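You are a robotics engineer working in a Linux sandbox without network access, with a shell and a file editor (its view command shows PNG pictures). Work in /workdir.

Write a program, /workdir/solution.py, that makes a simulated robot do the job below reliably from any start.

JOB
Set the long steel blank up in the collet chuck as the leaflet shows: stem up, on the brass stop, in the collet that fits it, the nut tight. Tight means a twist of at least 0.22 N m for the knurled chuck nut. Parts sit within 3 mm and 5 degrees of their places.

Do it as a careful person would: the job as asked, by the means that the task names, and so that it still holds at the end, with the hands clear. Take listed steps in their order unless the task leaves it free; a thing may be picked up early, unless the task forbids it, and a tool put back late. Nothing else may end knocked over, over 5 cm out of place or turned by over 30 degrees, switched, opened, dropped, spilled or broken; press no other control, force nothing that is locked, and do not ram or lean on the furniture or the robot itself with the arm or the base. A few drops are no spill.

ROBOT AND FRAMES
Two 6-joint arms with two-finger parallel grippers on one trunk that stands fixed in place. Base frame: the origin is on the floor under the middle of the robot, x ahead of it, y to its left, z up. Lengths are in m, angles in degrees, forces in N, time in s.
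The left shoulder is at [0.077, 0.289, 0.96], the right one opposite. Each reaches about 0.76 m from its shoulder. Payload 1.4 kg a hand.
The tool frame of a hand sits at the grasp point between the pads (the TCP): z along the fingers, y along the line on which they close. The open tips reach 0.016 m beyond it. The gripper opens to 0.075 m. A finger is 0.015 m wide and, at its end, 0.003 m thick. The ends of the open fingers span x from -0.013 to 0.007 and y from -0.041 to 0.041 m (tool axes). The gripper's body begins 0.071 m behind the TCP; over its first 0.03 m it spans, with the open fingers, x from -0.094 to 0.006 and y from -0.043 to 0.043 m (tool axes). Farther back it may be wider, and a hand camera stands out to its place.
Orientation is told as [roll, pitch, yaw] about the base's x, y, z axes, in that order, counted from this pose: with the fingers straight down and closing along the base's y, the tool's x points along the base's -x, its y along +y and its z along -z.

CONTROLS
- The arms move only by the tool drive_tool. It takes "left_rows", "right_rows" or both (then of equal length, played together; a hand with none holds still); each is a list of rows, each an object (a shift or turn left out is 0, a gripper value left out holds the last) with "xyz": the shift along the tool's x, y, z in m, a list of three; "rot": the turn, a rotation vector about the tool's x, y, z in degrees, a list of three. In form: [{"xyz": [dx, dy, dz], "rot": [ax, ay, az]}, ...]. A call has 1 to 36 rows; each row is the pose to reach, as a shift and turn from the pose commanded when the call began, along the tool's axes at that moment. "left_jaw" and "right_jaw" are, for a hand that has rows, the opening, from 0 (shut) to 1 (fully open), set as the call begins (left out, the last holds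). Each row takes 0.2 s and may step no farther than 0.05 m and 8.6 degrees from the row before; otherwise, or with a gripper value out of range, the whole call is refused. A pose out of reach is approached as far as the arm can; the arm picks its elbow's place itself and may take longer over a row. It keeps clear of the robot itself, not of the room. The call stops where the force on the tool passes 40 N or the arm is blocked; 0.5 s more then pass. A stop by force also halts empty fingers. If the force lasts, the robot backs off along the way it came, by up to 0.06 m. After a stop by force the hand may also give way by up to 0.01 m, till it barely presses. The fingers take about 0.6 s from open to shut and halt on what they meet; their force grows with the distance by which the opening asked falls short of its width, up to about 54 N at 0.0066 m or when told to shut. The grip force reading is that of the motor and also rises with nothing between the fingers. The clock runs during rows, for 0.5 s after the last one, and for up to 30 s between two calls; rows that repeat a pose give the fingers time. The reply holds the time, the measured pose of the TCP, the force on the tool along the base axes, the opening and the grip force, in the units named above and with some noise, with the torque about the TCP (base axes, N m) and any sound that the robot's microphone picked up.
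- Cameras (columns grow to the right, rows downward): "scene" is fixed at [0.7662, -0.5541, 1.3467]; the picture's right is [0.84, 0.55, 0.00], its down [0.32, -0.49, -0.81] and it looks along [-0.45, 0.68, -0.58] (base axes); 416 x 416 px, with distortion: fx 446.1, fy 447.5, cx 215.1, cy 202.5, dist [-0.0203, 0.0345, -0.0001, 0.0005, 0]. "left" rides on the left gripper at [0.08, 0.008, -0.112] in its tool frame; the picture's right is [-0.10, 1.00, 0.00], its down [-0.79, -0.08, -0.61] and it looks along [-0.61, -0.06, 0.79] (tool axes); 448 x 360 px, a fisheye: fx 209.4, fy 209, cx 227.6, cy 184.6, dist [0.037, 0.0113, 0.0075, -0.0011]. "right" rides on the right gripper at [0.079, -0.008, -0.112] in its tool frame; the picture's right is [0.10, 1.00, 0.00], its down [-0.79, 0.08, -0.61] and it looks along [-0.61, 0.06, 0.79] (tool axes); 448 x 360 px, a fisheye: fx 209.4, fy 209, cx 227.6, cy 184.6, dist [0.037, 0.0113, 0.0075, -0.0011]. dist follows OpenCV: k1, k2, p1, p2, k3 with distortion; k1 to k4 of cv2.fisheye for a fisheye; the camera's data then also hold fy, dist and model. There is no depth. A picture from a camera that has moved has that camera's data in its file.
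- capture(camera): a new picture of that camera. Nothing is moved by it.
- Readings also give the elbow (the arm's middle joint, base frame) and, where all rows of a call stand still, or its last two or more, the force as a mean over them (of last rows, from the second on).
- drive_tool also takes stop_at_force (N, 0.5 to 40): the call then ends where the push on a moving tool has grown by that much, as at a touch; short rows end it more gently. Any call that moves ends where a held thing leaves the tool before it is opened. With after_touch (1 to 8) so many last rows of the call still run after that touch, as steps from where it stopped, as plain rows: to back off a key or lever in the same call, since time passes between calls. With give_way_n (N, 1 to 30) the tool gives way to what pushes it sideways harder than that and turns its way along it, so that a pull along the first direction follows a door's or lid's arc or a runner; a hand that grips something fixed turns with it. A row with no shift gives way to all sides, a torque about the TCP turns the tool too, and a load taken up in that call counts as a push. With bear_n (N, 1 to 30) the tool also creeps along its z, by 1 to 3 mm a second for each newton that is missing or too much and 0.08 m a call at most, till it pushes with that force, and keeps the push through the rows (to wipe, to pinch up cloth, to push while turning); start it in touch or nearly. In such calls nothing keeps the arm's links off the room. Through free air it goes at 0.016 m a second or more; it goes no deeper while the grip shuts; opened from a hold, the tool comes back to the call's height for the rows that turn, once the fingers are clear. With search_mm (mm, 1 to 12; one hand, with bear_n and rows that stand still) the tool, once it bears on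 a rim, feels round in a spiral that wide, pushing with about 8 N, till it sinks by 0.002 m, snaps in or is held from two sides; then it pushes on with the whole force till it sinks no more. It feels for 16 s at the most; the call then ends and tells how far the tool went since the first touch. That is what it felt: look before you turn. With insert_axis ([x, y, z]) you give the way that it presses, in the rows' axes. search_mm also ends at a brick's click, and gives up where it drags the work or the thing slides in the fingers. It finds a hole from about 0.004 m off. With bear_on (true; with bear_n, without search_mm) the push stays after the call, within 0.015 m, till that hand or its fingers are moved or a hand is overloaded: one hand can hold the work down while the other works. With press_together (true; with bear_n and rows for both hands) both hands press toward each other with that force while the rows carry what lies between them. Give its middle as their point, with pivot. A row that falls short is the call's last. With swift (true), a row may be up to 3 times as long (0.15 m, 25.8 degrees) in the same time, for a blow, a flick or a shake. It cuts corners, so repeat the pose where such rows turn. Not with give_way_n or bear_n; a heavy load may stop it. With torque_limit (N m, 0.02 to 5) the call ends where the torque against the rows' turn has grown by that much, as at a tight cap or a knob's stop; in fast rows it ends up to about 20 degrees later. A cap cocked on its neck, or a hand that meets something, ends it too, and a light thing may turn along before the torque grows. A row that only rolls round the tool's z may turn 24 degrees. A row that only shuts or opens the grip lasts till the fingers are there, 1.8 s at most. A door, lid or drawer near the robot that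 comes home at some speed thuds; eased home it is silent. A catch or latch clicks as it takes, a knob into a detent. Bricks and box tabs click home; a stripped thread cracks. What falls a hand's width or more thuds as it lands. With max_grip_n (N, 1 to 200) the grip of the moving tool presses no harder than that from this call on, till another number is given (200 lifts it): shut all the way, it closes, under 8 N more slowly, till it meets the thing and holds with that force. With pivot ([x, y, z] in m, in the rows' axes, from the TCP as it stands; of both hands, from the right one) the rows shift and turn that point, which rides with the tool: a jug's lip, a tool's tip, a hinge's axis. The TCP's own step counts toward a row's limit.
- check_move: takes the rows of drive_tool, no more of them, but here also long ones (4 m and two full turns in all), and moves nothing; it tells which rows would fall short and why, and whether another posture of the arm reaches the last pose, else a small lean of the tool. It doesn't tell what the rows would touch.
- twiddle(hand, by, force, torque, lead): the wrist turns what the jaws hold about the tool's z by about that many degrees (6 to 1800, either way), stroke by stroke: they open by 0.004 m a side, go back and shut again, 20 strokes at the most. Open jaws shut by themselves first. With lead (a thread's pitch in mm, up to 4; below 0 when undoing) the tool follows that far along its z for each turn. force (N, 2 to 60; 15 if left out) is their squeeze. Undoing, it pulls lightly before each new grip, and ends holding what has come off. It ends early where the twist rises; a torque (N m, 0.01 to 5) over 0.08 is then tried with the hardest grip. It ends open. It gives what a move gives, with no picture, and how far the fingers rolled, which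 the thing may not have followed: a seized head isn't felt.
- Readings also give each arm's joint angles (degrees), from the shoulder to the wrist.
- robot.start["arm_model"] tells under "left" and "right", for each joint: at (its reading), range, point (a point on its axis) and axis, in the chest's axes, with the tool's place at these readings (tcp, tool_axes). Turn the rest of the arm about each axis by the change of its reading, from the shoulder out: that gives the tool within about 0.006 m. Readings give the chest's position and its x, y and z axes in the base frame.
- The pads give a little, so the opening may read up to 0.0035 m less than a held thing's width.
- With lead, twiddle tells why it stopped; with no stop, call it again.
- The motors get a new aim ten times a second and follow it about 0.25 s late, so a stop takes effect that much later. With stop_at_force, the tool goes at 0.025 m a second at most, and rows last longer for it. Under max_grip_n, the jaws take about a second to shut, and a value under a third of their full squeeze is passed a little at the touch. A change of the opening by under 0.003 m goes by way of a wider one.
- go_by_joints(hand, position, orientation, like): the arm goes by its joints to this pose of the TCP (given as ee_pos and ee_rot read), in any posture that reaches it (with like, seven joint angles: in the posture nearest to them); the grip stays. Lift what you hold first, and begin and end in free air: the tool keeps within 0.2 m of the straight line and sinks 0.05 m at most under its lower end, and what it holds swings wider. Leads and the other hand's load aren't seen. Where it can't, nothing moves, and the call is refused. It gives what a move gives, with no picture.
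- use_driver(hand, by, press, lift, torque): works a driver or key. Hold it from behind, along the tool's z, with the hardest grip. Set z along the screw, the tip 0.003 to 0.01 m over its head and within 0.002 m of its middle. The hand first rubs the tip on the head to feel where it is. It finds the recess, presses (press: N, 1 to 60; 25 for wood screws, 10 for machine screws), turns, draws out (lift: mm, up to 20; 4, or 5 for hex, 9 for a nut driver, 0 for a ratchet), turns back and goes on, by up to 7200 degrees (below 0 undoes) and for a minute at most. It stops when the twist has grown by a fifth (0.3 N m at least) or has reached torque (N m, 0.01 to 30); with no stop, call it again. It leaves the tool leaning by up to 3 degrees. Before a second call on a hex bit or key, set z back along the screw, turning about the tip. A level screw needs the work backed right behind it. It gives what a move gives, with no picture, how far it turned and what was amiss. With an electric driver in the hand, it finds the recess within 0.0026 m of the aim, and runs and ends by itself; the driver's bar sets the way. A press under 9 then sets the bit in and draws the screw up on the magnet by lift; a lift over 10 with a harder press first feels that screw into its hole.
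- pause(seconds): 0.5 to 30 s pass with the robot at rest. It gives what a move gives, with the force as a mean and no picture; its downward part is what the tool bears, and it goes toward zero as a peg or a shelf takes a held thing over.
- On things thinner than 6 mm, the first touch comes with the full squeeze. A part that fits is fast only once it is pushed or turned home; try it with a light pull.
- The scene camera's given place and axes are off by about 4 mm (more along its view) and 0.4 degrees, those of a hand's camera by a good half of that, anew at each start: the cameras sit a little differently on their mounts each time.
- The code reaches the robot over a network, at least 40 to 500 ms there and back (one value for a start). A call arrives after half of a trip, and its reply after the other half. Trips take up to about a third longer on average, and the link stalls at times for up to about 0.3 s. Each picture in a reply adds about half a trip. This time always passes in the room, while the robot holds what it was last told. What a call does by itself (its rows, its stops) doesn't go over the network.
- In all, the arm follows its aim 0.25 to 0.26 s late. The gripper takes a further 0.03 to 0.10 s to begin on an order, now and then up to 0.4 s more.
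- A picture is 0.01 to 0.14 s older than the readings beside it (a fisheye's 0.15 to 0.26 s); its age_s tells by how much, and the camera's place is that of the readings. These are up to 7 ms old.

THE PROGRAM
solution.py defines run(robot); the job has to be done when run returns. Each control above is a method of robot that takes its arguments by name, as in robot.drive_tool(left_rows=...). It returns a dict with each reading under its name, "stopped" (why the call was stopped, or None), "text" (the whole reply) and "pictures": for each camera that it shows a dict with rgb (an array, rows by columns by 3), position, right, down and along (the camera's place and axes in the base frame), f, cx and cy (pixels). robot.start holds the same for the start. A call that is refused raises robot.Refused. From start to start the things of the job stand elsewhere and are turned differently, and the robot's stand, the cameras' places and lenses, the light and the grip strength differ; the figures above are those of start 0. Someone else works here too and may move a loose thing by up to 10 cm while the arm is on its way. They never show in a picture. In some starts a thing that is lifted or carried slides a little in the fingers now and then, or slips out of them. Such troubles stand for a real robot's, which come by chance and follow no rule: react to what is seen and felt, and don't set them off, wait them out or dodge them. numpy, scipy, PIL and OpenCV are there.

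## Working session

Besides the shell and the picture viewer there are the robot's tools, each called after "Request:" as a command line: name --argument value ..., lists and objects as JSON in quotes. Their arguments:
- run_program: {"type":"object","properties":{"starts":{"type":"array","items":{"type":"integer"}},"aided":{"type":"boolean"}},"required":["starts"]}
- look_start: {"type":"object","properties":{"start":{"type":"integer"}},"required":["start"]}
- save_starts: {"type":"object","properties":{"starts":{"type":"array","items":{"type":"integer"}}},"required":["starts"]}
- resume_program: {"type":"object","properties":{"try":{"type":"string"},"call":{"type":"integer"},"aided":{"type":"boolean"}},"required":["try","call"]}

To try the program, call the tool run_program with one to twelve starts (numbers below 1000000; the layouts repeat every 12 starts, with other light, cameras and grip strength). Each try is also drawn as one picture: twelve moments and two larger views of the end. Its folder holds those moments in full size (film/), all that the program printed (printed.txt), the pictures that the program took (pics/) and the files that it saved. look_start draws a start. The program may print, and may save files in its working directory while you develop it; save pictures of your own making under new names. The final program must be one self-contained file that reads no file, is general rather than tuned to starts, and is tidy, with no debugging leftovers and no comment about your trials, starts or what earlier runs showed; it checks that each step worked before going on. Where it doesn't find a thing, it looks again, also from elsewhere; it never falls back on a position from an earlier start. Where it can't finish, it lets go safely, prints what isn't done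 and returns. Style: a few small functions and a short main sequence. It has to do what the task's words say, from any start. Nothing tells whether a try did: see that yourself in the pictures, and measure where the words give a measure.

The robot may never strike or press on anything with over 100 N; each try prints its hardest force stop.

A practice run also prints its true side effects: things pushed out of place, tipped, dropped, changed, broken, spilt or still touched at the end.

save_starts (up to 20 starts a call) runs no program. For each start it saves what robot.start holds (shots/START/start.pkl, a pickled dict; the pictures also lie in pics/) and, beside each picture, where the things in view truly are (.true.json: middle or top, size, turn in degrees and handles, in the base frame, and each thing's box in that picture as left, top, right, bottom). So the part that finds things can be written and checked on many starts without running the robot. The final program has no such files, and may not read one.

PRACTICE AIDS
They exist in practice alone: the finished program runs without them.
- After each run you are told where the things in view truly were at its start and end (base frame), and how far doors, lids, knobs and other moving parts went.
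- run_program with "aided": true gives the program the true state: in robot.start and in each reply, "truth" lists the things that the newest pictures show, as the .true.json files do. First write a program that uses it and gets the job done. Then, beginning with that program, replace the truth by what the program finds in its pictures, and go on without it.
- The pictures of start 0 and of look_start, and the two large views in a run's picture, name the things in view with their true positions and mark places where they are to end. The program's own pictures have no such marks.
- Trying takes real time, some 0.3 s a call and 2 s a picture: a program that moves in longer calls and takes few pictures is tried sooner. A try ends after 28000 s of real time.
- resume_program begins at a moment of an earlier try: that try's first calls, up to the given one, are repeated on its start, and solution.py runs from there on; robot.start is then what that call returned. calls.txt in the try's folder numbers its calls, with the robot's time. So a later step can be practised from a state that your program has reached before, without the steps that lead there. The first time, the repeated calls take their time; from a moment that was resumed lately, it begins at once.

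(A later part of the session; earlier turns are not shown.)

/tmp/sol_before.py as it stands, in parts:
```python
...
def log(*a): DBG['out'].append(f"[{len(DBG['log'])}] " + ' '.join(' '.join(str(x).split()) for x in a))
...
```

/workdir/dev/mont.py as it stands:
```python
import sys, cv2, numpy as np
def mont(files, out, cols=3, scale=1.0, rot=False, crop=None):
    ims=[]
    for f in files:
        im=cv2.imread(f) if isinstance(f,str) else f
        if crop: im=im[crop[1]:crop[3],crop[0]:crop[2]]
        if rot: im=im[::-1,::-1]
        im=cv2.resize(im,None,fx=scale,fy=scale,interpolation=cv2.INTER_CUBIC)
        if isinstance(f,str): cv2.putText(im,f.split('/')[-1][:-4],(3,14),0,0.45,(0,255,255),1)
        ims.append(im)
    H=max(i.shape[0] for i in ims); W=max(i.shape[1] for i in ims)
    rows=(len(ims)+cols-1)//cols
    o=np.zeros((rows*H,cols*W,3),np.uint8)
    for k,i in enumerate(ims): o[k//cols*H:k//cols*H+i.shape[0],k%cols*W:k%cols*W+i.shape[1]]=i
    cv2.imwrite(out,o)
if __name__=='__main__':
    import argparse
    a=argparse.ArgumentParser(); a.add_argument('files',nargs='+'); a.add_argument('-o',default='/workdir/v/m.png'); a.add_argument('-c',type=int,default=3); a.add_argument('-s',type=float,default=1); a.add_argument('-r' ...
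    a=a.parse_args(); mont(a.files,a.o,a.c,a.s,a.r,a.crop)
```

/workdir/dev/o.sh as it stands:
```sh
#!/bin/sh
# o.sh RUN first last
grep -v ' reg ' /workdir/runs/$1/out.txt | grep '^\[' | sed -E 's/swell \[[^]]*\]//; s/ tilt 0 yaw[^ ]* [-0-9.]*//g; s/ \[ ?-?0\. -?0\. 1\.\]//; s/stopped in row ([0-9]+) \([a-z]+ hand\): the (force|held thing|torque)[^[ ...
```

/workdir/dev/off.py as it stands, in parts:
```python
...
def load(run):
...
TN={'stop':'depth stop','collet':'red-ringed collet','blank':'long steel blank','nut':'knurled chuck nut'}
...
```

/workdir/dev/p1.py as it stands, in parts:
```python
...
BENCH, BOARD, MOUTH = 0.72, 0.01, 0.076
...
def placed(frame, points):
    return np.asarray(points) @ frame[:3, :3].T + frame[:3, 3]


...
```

```bash
cd /workdir/dev && for a in "035_start37 150 216" "035_start35 92 102" "035_start48 140 164" "035_start78 128 142"; do echo == $a; sh o.sh $a | grep -v ' per \| miss \|conform' | sed -E 's/(blank|collet):.*//; s/mid \[[^]]*\]//' | cut -c1-110; done
```

```text
== 035_start37 150 216
[151] fit blank 0.71  d [-11.7 0. -1.8 -0.1 0.1]  
[152] width 11.2
[157] fit blank 0.65  d [-0. -0.4 -8.9 0. 0.7]  
[157] fit blank 0.54  d [-0.3 -0.5 -1.3 -0. 0.1]  
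[157] SLID
[157] held blank err [-2.2 -2.9 1.1] tilt 0.8 0 foot [-1.5 -0. 99.6]
[160] fit blank 0.74  d [ 1. 0.1 0.1 0.1 -1.1]  
[160] fit blank 0.68  d [ 0.6 0.1 0.3 0.1 -0.6]  
[160] held blank err [-2.1 -2.5 1.8] tilt 0.8 1 foot [ 0.4 2.2 91.3]
[163] fit blank 0.72  d [-1.3 -0.1 -0.1 -0. 1.7]  
[163] fit blank 0.68  d [-0.8 -0. -0.3 -0. 1.1]  
[163] held blank err [-3.8 -4.3 1.7] tilt 1.2 1 foot [-3.3 -2.7 89.2]
[166] fit blank 0.7  d [ 0.7 0. 0.1 -0. -0.6]  
[166] fit blank 0.67  d [-0. -0. 0.1 -0. 0.2]  
[166] held blank err [-2.1 -3.6 1.6] tilt 0.3 1 foot [ 2.1 0.8 94.1]
[169] fit blank 0.76  d [ 0.8 0. 0.1 -0. -1.2]  
[169] fit blank 0.75  d [ 0.6 0. 0.3 -0. -0.8]  
[169] held blank err [-1.9 -3.3 1.9] tilt 1.0 1 foot [ 1.7 0.4 92.4]
[172] fit blank 0.73  d [ 1. 0.1 0.1 0.1 -1.3]  
[172] fit blank 0.73  d [ 0.7 0. 0.3 -0. -0.8]  
[172] held blank err [-2.1 -2.4 2.6] tilt 0.9 1 foot [ 0.5 -0.8 91.1]
[173] ! drive_tool STOP(4 force) 
[173] insert True [ 2.05 0.79 87.23] [-1.4 -1.8 1. ]
[176] fit blank 0.61  d [-0.4 -0. -0.2 -0.2 0.5]  
[176] fit blank 0.64  d [ 0.4 -0. 0.1 -0.1 -0.6]  
[176] TURNED 3.33670978607023
[176] fit blank 0.6  d [-1.2 -0.1 -0.2 -0.2 1. ]  
[176] fit blank 0.61  d [-0.5 -0. -0.2 -0.2 0.5]  
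[176] held blank err [-3. -3.8 1.1] tilt 5.0 1 foot [ -3.7 -4. 105.8]
[179] fit blank 0.76  d [-1.9 -0.1 -0.4 -0.2 1.8]  
[179] fit blank 0.69  d [-1.1 -0.1 -0.7 -0.2 1.1]  
[179] held blank err [-3.7 -4. 0.7] tilt 1.1 3 foot [-2.4 -1.1 88.2]
[182] fit blank 0.74  d [-0.1 -0. -0.1 -0.1 0.2]  
[182] fit blank 0.73  d [-0.2 -0. -0.3 -0.1 0.2]  
[182] held blank err [-2.9 -3.1 0.9] tilt 0.3 4 foot [ 1. 1.3 92.4]
[185] fit blank 0.75  d [-0.1 -0. -0.1 -0.2 0. ]  
[185] fit blank 0.72  d [-0. 0. -0.2 -0.1 -0. ]  
[185] held blank err [-2.7 -3.1 1.1] tilt 0.4 4 foot [ 1.4 1.5 92.6]
[188] fit blank 0.73  d [ 0. -0. -0.2 -0.1 -0.1]  
[188] fit blank 0.74  d [-0. -0. -0.2 -0.1 -0. ]  
[188] held blank err [-3.2 -3.6 1.3] tilt 0.3 3 foot [-1.3 -1.1 90.8]
[191] fit blank 0.77  d [ 0.8 0.1 -0.3 -0. -1.1]  
[191] fit blank 0.66  d [ 0.5 0.1 -0.1 -0. -0.7]  
[191] held blank err [-1.9 -3.4 1.9] tilt 0.9 4 foot [ 0.5 0.5 92.4]
[192] ! drive_tool STOP(8 force) 
[192] insert True [ 8.48 7.37 86.78] [-0.8 -1.4 -0.5]
[195] fit blank 0.62  d [ 0.2 0.1 -0.2 -0.6 -0.6]  
[195] fit blank 0.7  d [-0.3 -0. 0. -0.2 0.4]  
[195] fit blank 0.69  d [-1.2 -0.1 0.1 -0.2 1.2]  
[195] fit blank 0.69  d [-0.3 -0. 0.1 -0.2 0.3]  
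[195] held blank err [-1.4 -2.2 1.3] tilt 2.1 3 foot [ -5.5 -4.8 105.8]
[198] fit blank 0.79  d [-0.2 0. 0.3 -0.1 0.3]  
[198] fit blank 0.8  d [-0. 0. 0.2 -0.1 0.2]  
[198] held blank err [-1.2 -3. 1.4] tilt 0.1 1 foot [ 2.9 2.3 90.9]
[201] fit blank 0.8  d [ 0.2 0. 0.3 -0.1 -0. ]  
[201] fit blank 0.76  d [ 0.2 0. 0.1 -0.1 -0.2]  
[201] held blank err [-1.9 -2.8 2.1] tilt 0.3 1 foot [ 2.4 1.6 90.6]
[202] insert False [21.85 19.77 73.3 ] [-0.8 -1.1 9.3]
[205] fit blank 0.57  d [-0.9 0.2 0.5 -0.8 -0.8]  
[205] fit blank 0.72  d [-0.3 0.2 0.1 0.6 0.7]  
[205] fit blank 0.74  d [-0.6 0.2 0.1 0.6 1.9]  
[205] fit blank 0.74  d [-0.2 0.3 0.1 0.7 0.7]  
[205] held blank err [1.4 0.7 0.4] tilt 1.2 15 foot [ -1.5 1.1 106.9]
[208] fit blank 0.73  d [-0.1 0.3 0.1 0.6 1.4]  
[208] fit blank 0.78  d [0.1 0.3 0.3 0.7 0.4]  
[208] held blank err [1.8 1.1 1.6] tilt 0.3 14 foot [-1. -1.4 93.1]
[211] fit blank 0.8  d [-0.1 0.2 0.2 0.6 1.4]  
[211] fit blank 0.75  d [0.1 0.2 0.3 0.6 0.4]  
[211] held blank err [0.9 0.2 1. ] tilt 0.3 14 foot [-1.9 -2.3 91.5]
[212] insert False [-8.8 -8.45 48.48] [-2.3 -2. 3.3]
[214] ! drive_tool STOP(13 held thing) ['heard: thud', 'stopped in row 13 (right hand): the held thing left th
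[215] LOST the blank slipped out of the fingers
[215] truth stop:[395. 9. 755.] 
== 035_start35 92 102
[94] fit collet 0.84  d [-0.4 0. -8. -0.1 2.1]  
[94] fit collet 0.82  d [-1.9 0.1 -6.1 -0.1 1.6]  
[94] SLID
[94] held collet err [ 0.5 0.9 -0.4] tilt 2.3 2 foot [ 1.8 -0.9 87.7]
[97] fit collet 0.86  d [-0.1 0. 0.1 -0.1 0.3]  
[97] fit collet 0.88  d [-0. 0. 0. -0.1 0.2]  
[97] held collet err [0.8 0.9 0.4] tilt 0.7 0 foot [ 1.6 0. 80.4]
[100] fit collet 0.86  d [-0.1 0. 0.1 -0. 0.3]  
[100] fit collet 0.86  d [-0. 0. 0. -0. 0.2]  
[100] held collet err [ 1.1 0.9 -0.1] tilt 0.5 0 foot [ 3.9 -1. 83.9]
== 035_start48 140 164
[142] fit collet 0.72  d [-0.8 2. 0.1 -0.3 0.5]  
[145] fit collet 0.68  d [-1.1 1.6 -0.3 -0.3 0.4]  
[146] width 23.7
[151] fit collet 0.7  d [ 1.2 -0.1 1. -0.1 -3.5]  
[151] fit collet 0.72  d [ 0.6 -0.2 1. -0.1 -2. ]  
[151] held collet err [ 0.3 -0.3 -0.3] tilt 2.0 6 foot [ 0.7 0.5 99.7]
[154] fit collet 0.69  d [ 0.9 -0.1 1.1 0. -3.4]  
[154] fit collet 0.82  d [ 0.9 -0. 0.9 -0.1 -2.3]  
[154] held collet err [ 0.5 0.1 -0.7] tilt 0.7 5 foot [ 0.7 0.6 80.3]
[157] fit collet 0.73  d [ 0.8 -0.1 1.2 0. -3.4]  
[157] fit collet 0.79  d [ 0.9 -0. 0.9 -0. -2.2]  
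[157] held collet err [ 0.5 -0.3 0.1] tilt 0.4 5 foot [-0.4 0.1 81.1]
[158] insert False [ 0.17 0.65 68.07] [ 2.2 2.6 -1. ]
[160] truth stop:[395. 9. 755.] 
[163] fit collet 0.93  d [ 0.3 -0.1 1.2 -1.3 0.9]  
[163] seated? collet 1.3
[163] plan blank right 30 [2. 0.] [31.24 64.85 50.4 31.71 -2.83 -2.06] roll -1 spare 18 
== 035_start78 128 142
[128] fit blank 0.66  d [-0.1 -0. -0.4 -0.1 0.4]  
[128] fit blank 0.66  d [-0.2 0. -0.2 -0.1 0.2]  
[128] held blank err [ 0.8 1.2 -0.3] tilt 0.3 1 foot [ 1.1 0.7 92.2]
[131] fit blank 0.69  d [-1. 0.1 -0.4 -0. 2.4]  
[131] fit blank 0.55  d [-0.4 0.1 -0.1 -0. 0.6]  
[131] SLID
[131] held blank err [-0.7 1.1 -1.3] tilt 2.1 0 foot [-3.2 0.5 91.3]
[134] fit blank 0.62  d [-0.1 0.2 -0.5 0.1 1.4]  
[134] fit blank 0.62  d [-0.3 0.2 -0.1 0.1 1. ]  
[134] held blank err [-1. 1.4 -1. ] tilt 3.0 1 foot [-3.1 0.9 91.6]
[137] fit blank 0.72  d [ 1. -0. -0.2 -0.1 -1.7]  
[137] fit blank 0.67  d [ 0.6 -0.1 0. -0.1 -1.1]  
[137] held blank err [ 0.7 1. -0.8] tilt 0.6 1 foot [ 3.3 -0.6 92.7]
[141] fit blank 0.74  d [ 0.8 -0.1 0.2 -0.2 -1.7]  
[141] fit blank 0.58  d [ 0.3 -0. 0. -0.1 -0.4]  
[141] SLID
[141] held blank err [ 0.8 0.7 -1. ] tilt 0.3 1 foot [ 0.1 -0.9 105.5]
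```

```bash
cd /workdir/dev && cat > t62.py <<'E'
from off import *
import re
rows=[]
for f in sorted(glob.glob('/workdir/runs/0[23]*/log.pkl')):
    run=f.split('/')[-2]
    if run[:3] not in('029','032','033','035','036','037'): continue
    s,L=pickle.load(open(f,'rb')); T=open(f[:-7]+'out.txt').read()
    p=re.search(r'\[(\d+)\] plan blank (\w)\w+ (\S+)',T)
    if not p: continue
    m=re.search(r'\[(\d+)\] insert (\w+) \[([^]]*)\]',T[p.end():]); k=int(m[1])
    if 'LOST' in T[p.end():p.end()+m.end()]: continue
    r=L[k-2][2]; fr=r['fits'][-1][1]; ch=np.r_[r['est']['chuck'][:2],BENCH]
    C=[t['centre'][:2] for n,kw,rr in L[-60:] for t in rr.get('truth',[]) if t['name'] in (TN['nut'],TN['blank'],TN['collet'])]
    tb=[t for t in r['truth'] if t['name']==TN['blank']]
    if not tb: continue
    e=(placed(fr,0.0425*Z)-ch-(tb[0]['centre']-np.r_[np.mean(C,0),BENCH]))*1000
    y=r['est']['hand'][:3,1]; fw=np.cross(y,Z)
    rows.append((p[2],int(p[3]),run[:3]+run[9:],(e@fw).round(1),(e@y).round(1),e[2].round(1),'SLID' in T[p.end():p.end()+m.end()],m[2]=='True',float(m[3].split()[2]),r.get('seen',[0,[]])[1]))
for r in sorted(rows): print(*[x if not isinstance(x,bool) else ('SB'[i-6] if x else '-') for i,x in enumerate(r)])
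for a in 'lr': E=np.array([r[3:6] for r in rows if r[0]==a]); print(a,E.mean(0),E.std(0))
E
python t62.py
```

```text
Traceback (most recent call last):
  File "/workdir/dev/t62.py", line 10, in <module>
    m=re.search(r'\[(\d+)\] insert (\w+) \[([^]]*)\]',T[p.end():]); k=int(m[1])
                                                                          ~^^^
TypeError: 'NoneType' object is not subscriptable
```

```bash
cd /workdir/dev; ls; wc -l p1.py p2.py p3.py p4.py; cat b.sh; cat p4.py
```

```text
b.sh
ba.pkl
bak020
bak022
bak026
bak028
bak031
bak034
base.py
cam.py
dbg.py
dims1.py
dims2.py
e1.py
e2.py
e3.py
e4.py
e5.py
e6.py
e7.py
ed.py
fake.py
fits.py
fv.py
inj.py
inj2.py
inj3.py
kin.py
leaf.py
mont.py
moved.py
o.sh
obs.pkl
off.py
p.sh
p1.py
p2.py
p3.py
p3_old.py
p4.py
p4_old.py
partpics.py
probe_body.py
r.sh
rings.py
s.sh
t1.py
t10.py
t11.py
t12.py
t13.py
t14.py
t15.py
t16.py
t17.py
t18.py
t19.py
t2.py
t20.py
t21.py
t22.py
t23.py
t24.py
t25.py
t26.py
t27.py
t28.py
t29.py
t3.py
t30.py
t31.py
t32.py
t33.py
t34.py
t35.py
t36.py
t37.py
t38.py
t39.py
t4.py
t40.py
t41.py
t42.py
t43.py
t44.py
t45.py
t46.py
t47.py
t48.py
t49.py
t5.py
t50.py
t51.py
t52.py
t53.py
t54.py
t55.py
t56.py
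t57.py
t58.py
t59.py
t6.py
t60.py
t61.py
t62.py
t7.py
t8.py
t9.py
tv.py
x_hand.py
x_scan.py
zf.py
  307 p1.py
  413 p2.py
  306 p3.py
  415 p4.py
 1441 total
cd /workdir/dev; cat p1.py p2.py p3.py p4.py dbg.py $1 > ../solution.py


# ---------------------------------------------------------------- taking a part

TIPS, SQUEEZE, BUMP, REGRIP = 0.016, 40, 22, 5
OPENINGS = ((0.018, 0, 0), (0.009, 0.002, 2.5), (0.008, 0.006, 9))  # spare width, safety margin given up, extra effort


def use(bench, arm):
    """Make an arm the working one."""
    if arm is not bench.arm:
        park(bench, bench.arm)
        bench.arm = arm
    if not arm.calibrated:
        calibrate(bench, arm)
    if not arm.calibrated:
        bench.arms.remove(arm)
        raise Lost(f"the {arm.side} hand does not see the chuck")


def grip_at(part, yaw, lean):
    """The pose of the TCP, in a part's frame, that grips it with this yaw and lean."""
    return hand_pose(part.grip * Z, yaw * DEG, lean * DEG) @ pose((part.depth - TIPS) * Z)


def backed(tcp):
    """The pose from which the hand comes to a grip."""
    return pose(0.018 * Z) @ tcp @ pose(-0.03 * Z)


def effort(bench, arm, poses, width, but, slack=0):
    """How awkward it is to work through these poses."""
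    total = 0
    for tcp in poses:
        total += strain(bench, arm, tcp, width, but, slack=slack) if total < np.inf else 0
    return total + norm(arm.readings_at(poses[0])[4:]) ** 2 / 4 if total < np.inf else total


def plan_seating(bench, arm, part, grip):
    """The best pose of a part, held with this grip, where it is let go in the chuck: (effort, frame)."""
    frames = [pose(bench.chuck(part.drop), turn * DEG * Z) for turn in range(0, 360, 10)]
    return min(((effort(bench, arm, [frame @ grip, pose(0.07 * Z) @ frame @ grip], 2 * part.radius + 0.012, ["nose"]), frame)
                for frame in frames), key=lambda option: option[0])


def over_floor(part, frame, tcp, width):
    """A grip drawn back until the open fingers clear what the part rests on; None if they would then miss it."""
    centre = placed(frame, part.grip * Z)
    tips = placed(tcp, np.concatenate([(FINGER[1:4] + width / 2 * Y) * [1, side, 1] for side in (1, -1)])) - centre
    if not is_lying(frame):
        return pose(max(0, 0.002 - tips[:, 2].min() - (part.grip if frame[2, 2] > 0 else part.length - part.grip)) * Z) @ tcp
    up = unit(np.cross(frame[:3, 2], tcp[:3, 1]))
    up *= np.sign(up[2])
    lift = max(0, 0.0015 - part.radius - tips[:, 2].min()) / up[2]
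    return pose(lift * up) @ tcp if (tips @ up).min() + lift < -0.0015 else None


def holds(bench, part, frame, step=5, skews=(0,)):
    """The ways to hold a part that rests at a pose: {(arm, lean to the part's axis): (effort, pose of the TCP, opening)}.
    Fingers that come down askew, and wider open, turn the part into line as they close."""
    found, level = {}, np.arctan2(frame[2, 1], frame[2, 0]) / DEG * is_lying(frame)
    centre = pose(placed(frame, part.grip * Z))
    for skew, yaw, lean, arm in product(skews, range(0, 360, 2 * step), range(-180, 180, step), bench.arms):
        lined_up = centre @ pose(turn=skew * DEG * Z) @ inv(centre) @ frame
        grip = lined_up @ grip_at(part, level + yaw, lean)
        for spare, slack, cost in OPENINGS if grip[2, 2] < -0.55 and arm.room(grip) > 0 else ():
            width = 2 * part.radius + spare + 0.5 * MM * abs(skew)
            cost += 8 * abs(grip[2, 1]) * is_lying(frame) + abs(skew) / 5
            tcp, least = over_floor(part, lined_up, grip, width), found.get((arm, lean), [np.inf])[0]
            if tcp is not None and cost < least:
                cost += effort(bench, arm, [tcp, backed(tcp), pose(0.025 * Z) @ tcp], width, [part.name], slack)
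                if cost < least and bench.clearance(arm.spheres(tcp, 2 * part.radius), [part.name]) > 0.002 - slack:
                    found[arm, lean] = cost, tcp, width
    return found


def is_bare(bench, places):
    """Under which of these places most views show the bare bench."""
    colours = [view.colours(places * [1, 1, 0] + BENCH * Z) for view in bench.views]
    return sum(is_green(*colour) - 0.5 * np.isfinite(colour[0]) for colour in colours) > 0


def free_spots(bench, part):
    """A few places on the bare bench, well off its front edge, with room round them and near the robot."""
    def awkwardness(place):
        room = bench.clearance(np.r_[place + 0.05 * Z, 0][None], [part.name])
        return 0.3 * min(norm(place - arm.shoulder) for arm in bench.arms) - min(room, 0.06)

    places, spots = grid(bench.chuck(0), 0.25, 0.01), []
    bare, shifts = share(is_bare(bench, places), 0, 0.033, 0.01) > 0.97, places - bench.chuck(0)
    for place in sorted(places[bare & (shifts @ bench.leaflet[:3, 0] > -0.03) & (norm(shifts, axis=2) < 0.19)], key=awkwardness):
        if all(norm(place - other) > 0.045 for other in spots):
            spots.append(place)
    return spots[:5]


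def rests(bench, part):
    """For each pose in which a part could be put down, the ways to hold it there."""
    attitudes = [attitude for tilt in {look[0] for look in part.looks} for attitude in part.attitudes(tilt, 0)[::2]]
    frames = [pose(place * [1, 1, 0]) @ attitude for place in free_spots(bench, part) for attitude in attitudes]
    return [holds(bench, part, frame, 15) for frame in frames if is_bare(bench, frame[None, :3, 3])[0]]


def plan_grip(bench, part):
    """The best way to take a part: the arm, the pose of the TCP, the opening and, if the part needs a new grip on its
    way to the chuck, the pose of the TCP at which to put it down."""
    def best(options):
        return min(((options[hold][0] + ahead[hold][0], hold) for hold in options if hold in ahead),
                   key=lambda option: option[0], default=(np.inf, None))

    ahead = {(arm, lean): (plan_seating(bench, arm, part, grip_at(part, 0, lean))[0] + abs(lean) / 15, None)
             for arm in bench.arms for lean in range(-55, 61, 5)}
    skews = (0, 20, -20, 40, -40) if part.name == "blank" and is_lying(part.frame()) else (0,)
    here = holds(bench, part, part.frame(), skews=skews)
    for options in rests(bench, part) * 3 if best(here)[0] > 2 * REGRIP else ():
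        onward = best(options)[0] + REGRIP
        for ((arm, lean), (cost, tcp, _)), tilt in product(options.items(), range(-20, 21, 5)):
            hold, cost = (arm, (lean + tilt + 180) % 360 - 180), cost + onward + (tilt / 10) ** 2
            if cost < ahead.get(hold, [np.inf])[0]:
                ahead[hold] = cost, tcp
    cost, hold = best(here)
    if cost == np.inf:
        raise Trouble(f"the {part.name} is out of reach")
    log('plan', part.name, hold[0].side, hold[1], np.array([cost, here[hold][0]]), hold[0].readings_at(here[hold][1]) / DEG, 'roll', round(np.arcsin(here[hold][1][2, 1]) / DEG), 'spare', round((here[hold][2] - 2 * part.radius) * 1000), '' if ahead[hold][1] is None else ('VIA', (ahead[hold][1] @ inv(grip_at(part, 0, hold[1])))[:3, 2:].T))
    return hold[0], *here[hold][1:], ahead[hold][1]


def watch(bench, arm, part):
    """Look at a part that rests somewhere; it must still be there. Other things may hide one that lies at the fingers."""
    view = bench.look(arm)
    may_be_hidden = is_lying(part.frame()) and norm(placed(inv(arm.tcp()), part.waist())) < 0.03
    if fit(view, part) + part.likeness(view) < 0.5 and not may_be_hidden:
        raise Lost(f"the {part.name} is not where it was")
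    part.rests_flat()


def settle(arm, miss, tolerance):
    """Shift the hand until miss(), the way that it has still to go, is short; tell whether it came there. A hand that
    bears on something eases off and goes no farther."""
    gain, last = 1, np.zeros(3)
    for attempt in range(7):
        way = miss()
        log('   miss', way * 1000)
        if norm(arm.force) > BUMP:
            log('BEARS', arm.force)
            arm.shift(0.004 * unit(arm.force), 0.003)
            return norm(way / tolerance) < 3 * MM
        if norm(way / tolerance) < MM * (1 + attempt / 3):
            return True
        stuck = norm(way) > 0.007 and norm(way - last) < 0.002
        gain, last = gain * 0.6 if way @ last < 0 else max(gain, 0.8), way
        if stuck or arm.shift(gain * way, 0.003, stop_at_force=BUMP):
            break
    return False


def is_gripping(arm, part):
    return abs(arm.width + 0.001 - 2 * part.radius) < 0.003


def pick(bench, part):
    """Take a part; tell where to put it down if it needs a new grip."""
    def miss(aim):
        watch(bench, arm, part)
        return (aim(part.frame() @ grip) - arm.tcp())[:3, 3]

    for _ in range(3):
        (arm, tcp, width, rest), planned = plan_grip(bench, part), part.frame()
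        grip = inv(planned) @ tcp
        use(bench, arm)
        travel(bench, arm, arm.ascent(backed(tcp))[3], width)
        watch(bench, arm, part)
        travel(bench, arm, backed(part.frame() @ grip))
        settle(arm, lambda: miss(backed), 5)
        if norm(rotvec(inv(planned) @ part.frame())) < 6 * DEG and arm.room(part.frame() @ grip) > 0:
            break
    arm.drive(arm.line(part.frame() @ grip @ pose(-0.015 * Z), 0.005), stop_at_force=BUMP)
    watch(bench, arm, part)
    arm.drive(arm.line(part.frame() @ grip, 0.005), stop_at_force=BUMP)
    if settle(arm, lambda: miss(np.array), (1.3, 1.3, 1.5)):
        arm.drive([arm.tcp()] * 2, 0, max_grip_n=SQUEEZE)
    log('width', arm.width * 1000)
    if not is_gripping(arm, part):
        arm.drive([arm.tcp()] * 2 + arm.line(backed(arm.tcp()), 0.008), width)
        raise Lost(f"the fingers did not get the {part.name}")
    held = inv(arm.tcp()) @ part.frame()
    held = pose(placed(held, part.grip * Z) * [1, 0, 1], np.arctan2(held[0, 2], held[2, 2]) * Y) @ pose(-part.grip * Z)
    part.put(arm.tcp() @ held, IN_HAND, arm)
    arm.held = part
    arm.shift(0.025 * Z, 0.005)
    return rest


def release(arm):
    arm.let_go()
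    arm.drive(arm.line(backed(arm.tcp()), 0.008))


def put_down(bench, tcp=None):
    """Put what the working hand holds on the bench: with this pose of the TCP, or where it is easiest."""
    arm, part = bench.arm, bench.arm.held
    if tcp is None:
        lean = np.arctan2(*-part.anchor[[0, 2], 2]) / DEG
        options = [(cost + abs((other - lean + 180) % 360 - 180), tcp) for options in rests(bench, part)
                   for (holder, other), (cost, tcp, _) in options.items() if holder is arm]
        if not options:
            raise Trouble(f"there is no room to put the {part.name} down")
        tcp = min(options, key=lambda option: option[0])[1]
    lowest = min(placed(tcp @ part.anchor, outline.solid)[:, 2].min() for outline in part.outlines)
    tcp = pose(max(0, BENCH - lowest) * Z) @ tcp
    travel(bench, arm, pose(0.025 * Z) @ tcp)
    bench.look(arm)
    arm.drive(arm.line(tcp, 0.004), stop_at_force=13)
    part.fallen = True
    release(arm)


# ---------------------------------------------------------------- seating a part

IN_HAND, SLID = margins(0.6, 0.2, 0.8, 0.3, 0.8), margins(1.5, 0.2, 6, 0.3, 1.5)


def track(bench, arm, part, turn=0):
    """Look how a part sits in the fingers: as it did, turned by `turn` about the pads, or slid down."""
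    def share(frame, doubt):
        part.put(frame, doubt, arm)
        return fit(view, part)

    view = bench.look(arm)
    frame = arm.tcp() @ part.anchor
    turned = frame @ pose(part.grip * Z, turn * Y) @ pose(-part.grip * Z)
    if abs(turn) > 3 * DEG and share(turned, IN_HAND) > share(frame, IN_HAND) - 0.03:
        log('TURNED', turn / DEG)
        frame = turned
    slid_share, slid, shift = share(frame, SLID), part.frame(), norm(bench.belief[part.name][:3])
    if slid_share + min(shift / 0.025, 0.2) > share(frame, IN_HAND) + 0.17:
        log('SLID')
        part.put(slid, IN_HAND, arm)
    note_held(bench, part)


def insert(bench, arm, part):
    """Carry a part to the chuck and lower it into place; tell whether it went in. Where its foot is stopped and the
    hand gives way sideways, it may have turned in the fingers."""
    def miss():
        track(bench, arm, part)
        return over_rim[:3, 3] - part.foot()

    clear, left = max(post[3] for post in bench.posts["nose"]) + 0.02, np.zeros(3)
    for attempt, offset in enumerate((0, 0, 0.0025, -0.0025)):
        grip = inv(part.frame()) @ arm.tcp()
        cost, frame = plan_seating(bench, arm, part, grip)
        if cost == np.inf:
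            break
        travel(bench, arm, pose((clear - frame[2, 3]) * Z) @ frame @ grip)
        track(bench, arm, part, -left[0] / part.grip)
        frame[:3, 3] = bench.chuck(part.drop - 0.001) + offset * np.cross(arm.tcp()[:3, 1], Z)
        over_rim = pose((part.rim + 0.007 - part.drop) * Z) @ frame
        if (not arm.drive(arm.line(over_rim @ inv(part.frame()) @ arm.tcp(), 0.004), stop_at_force=BUMP)
                and settle(arm, miss, (0.6, 0.6, 4) if part.name in ("blank", "nut") else (1, 1, 4))):
            stopped = arm.shift(frame[:3, 3] - part.foot(), 0.003, stop_at_force=9 + 2 * attempt)
            log('insert', bool(stopped), (part.foot() - bench.chuck(0)) * 1000, arm.force)
        left = placed(inv(part.frame()), frame[:3, 3])
        if left[2] > -0.006 and norm(left[:2]) < 0.004:
            return True
    arm.shift((clear - part.foot()[2]) * Z, 0.008)
    return False


def seat_error(view, part):
    """How far over its seat a view shows a part in the chuck; infinite if it is not there."""
    before, hidden = part.frame(), -1 if part.name == "nut" else part.rim - part.seat
    part.put(pose(np.r_[part.belief["chuck"][:2], BENCH + part.seat]), margins(0.1, 0.1, 4, 2, 2))
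    error = part.foot()[2] - BENCH - part.seat if fit(view, part, hidden) > 0.48 else np.inf
    log('seated?', part.name, round(error * 1000, 1))
    part.put(before, LOOSE)
    return error


def is_seated(bench, part):
    """Look whether a part sits in the chuck, from up to three sides. The stop shows only from right above."""
    arm, yaw = bench.arm, bearing(bench.arm, bench.chuck(0))
    if part.name == "stop":
        goals = sorted((hand_pose(bench.chuck(0.1) + 0.06 * heading(yaw + turn * DEG), yaw + turn * DEG, lean * DEG)
                        for turn in range(-110, 111, 10) for lean in (-10, 0, 10)), key=lambda goal: strain(bench, arm, goal, 0.05))
    else:
        goals = [vantage(bench, arm, bench.chuck(0.085), yaw + turn * DEG, 25 * DEG, 0.08) for turn in (0, 30, -30)]
    for goal in [goal for goal in goals[:3] if goal is not None]:
        travel(bench, arm, goal, 0.05)
        view = bench.look(arm)
        if part.name == "stop":
            seated = view.shows(is_brass, grid(bench.chuck(0.05), 0.004, MM)).mean() > 0.5
            log('brass', seated)
        else:
            seated = abs(seat_error(view, part)) < 0.004
        if seated:
            return True
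    return False


def seat(bench, part):
    """Bring a part into the chuck, wherever it is and whatever becomes of it on the way."""
    lost = part.anchor is None
    for _ in range(9):
        try:
            if lost:
                hunt(bench, part)
            rest = pick(bench, part)
            if rest is not None or not insert(bench, bench.arm, part):
                put_down(bench, rest)
            else:
                release(bench.arm)
        except Lost as trouble:
            print(trouble)
            log('LOST', trouble)
        log_truth()
        if part.anchor is not None and norm((part.foot() - bench.chuck(0))[:2]) < 0.04 and is_seated(bench, part):
            bench.loose.remove(part)
            bench.posts["nose"].append((*bench.chuck(0)[:2], part.radius, BENCH + part.seat + part.length))
            return
        lost = True
    raise Trouble(f"the {part.name} could not be brought to the chuck")


# ---------------------------------------------------------------- the nut

PITCH, TIGHT_AT, NUT_OPENING, STEP = 1.5 * MM, 0.064, 0.054, 6
TWIST_STOP, TWIST_HELD = 0.4, 0.33  # N m; above the 0.22 asked for, since the wrist's friction shows in the reading


def nut_grip(bench, nut, level, yaw):
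    return pose(bench.chuck(level)) @ grip_at(nut, yaw, 0)


def plan_stroke(bench, nut):
    """The arm that turns the nut best, and the yaws of the hand through a stroke."""
    options = []
    for arm in [arm for arm in bench.arms if arm.calibrated]:
        cost = [effort(bench, arm, [nut_grip(bench, nut, level, yaw) for level in (TIGHT_AT, 0.095)], NUT_OPENING, ["nose"])
                for yaw in range(0, 360, STEP)] * 2
        options += [(max(cost[first:first + count]) + 40 / count + 0.5 * (arm is not bench.arm), arm,
                     STEP * np.arange(first, first + count)[::-1]) for first in range(360 // STEP) for count in range(5, 26)]
    best = min(options, key=lambda option: option[0])
    if best[0] == np.inf:
        raise Trouble("no hand reaches the nut from above")
    log('stroke plan', best[1].side, best[0], best[2][[0, -1]])
    return best[1:]


def stroke(bench, nut, level, yaws):
    """Grip the nut, turn it through these yaws, let go and turn back; tell the twists that it bore if it came to a stop."""
    def at(yaw):
        return nut_grip(bench, nut, level + (yaw - yaws[0]) / 360 * PITCH, yaw)

    arm, twists = bench.arm, []
    arm.drive([at(yaws[0])] * 2, 0, max_grip_n=SQUEEZE)
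    if not is_gripping(arm, nut):
        raise Trouble("the fingers did not get the nut on the chuck")
    if arm.drive([at(yaw) for yaw in yaws[1:]], torque_limit=TWIST_STOP):
        while len(twists) < 8 and sum(twist > TWIST_HELD for twist in twists) < 3:
            arm.drive([arm.tcp() @ pose(turn=2 * DEG * Z)] * 2)
            twists.append(arm.torque[2])
    turned = -rotvec(arm.tcp() @ inv(at(yaws[0])))[2] / DEG
    log('stroke', round(turned), round(level * 1000, 1), arm.width, np.array(twists), arm.torque, arm.force)
    arm.drive([arm.tcp()], NUT_OPENING)
    arm.drive([at(yaw) for yaw in np.linspace(yaws[0] - turned, yaws[0], int(abs(turned) / 7) + 2)[1:]])
    return [twist for twist in twists if twist > TWIST_HELD]


def tighten(bench, nut):
    """Screw the nut down stroke by stroke until it holds the twist."""
    def measure(last):
        error = seat_error(bench.look(arm), nut)
        return nut.seat + error if abs(error) < 0.006 else last

    arm, yaws = plan_stroke(bench, nut)
    use(bench, arm)
    travel(bench, arm, nut_grip(bench, nut, nut.seat + 0.027, yaws[0]), NUT_OPENING)
    bench.look(arm)
    arm.drive(arm.line(nut_grip(bench, nut, nut.seat, yaws[0]), 0.005), stop_at_force=BUMP)
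    levels, twists = [measure(nut.seat)], []
    while len(twists) < 3 and len(levels) * np.ptp(yaws) < 8 * 360:
        twists += stroke(bench, nut, levels[-1], yaws)
        levels.append(measure(levels[-1] - np.ptp(yaws) / 360 * PITCH))
    if len(twists) < 3 or np.ptp(levels) < PITCH:
        raise Trouble("the nut does not run down and come tight")
    print(f"The nut went down by {np.ptp(levels) / MM:.1f} mm and bore {max(twists):.2f} N m.")


# ---------------------------------------------------------------- the job

def clear_hands(bench):
    """Put down what is still held, and take the working hand out of the way."""
    arm = bench.arm
    if arm.held:
        put_down(bench)
    arm.drive([arm.tcp()] * 2 + arm.ascent(arm.tcp())[:3], arm.width + 0.008)
    park(bench, arm)


def run(robot):
    bench = Bench(robot)
    stop, collet, blank, nut = bench.loose
    try:
        survey(bench)
        for part in (stop, collet, blank, nut):
            seat(bench, part)
        tighten(bench, nut)
    except (Trouble, robot.Refused) as trouble:
        undone = [f"the {part.name} is not on the chuck" for part in bench.loose] + ["the nut is not tight"]
        print(f"Stopped, since {trouble}. Not done: {', '.join(undone)}.")
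    try:
        clear_hands(bench)
    except (Trouble, robot.Refused) as trouble:
        print(f"The hands are not clear, since {trouble}.")
```

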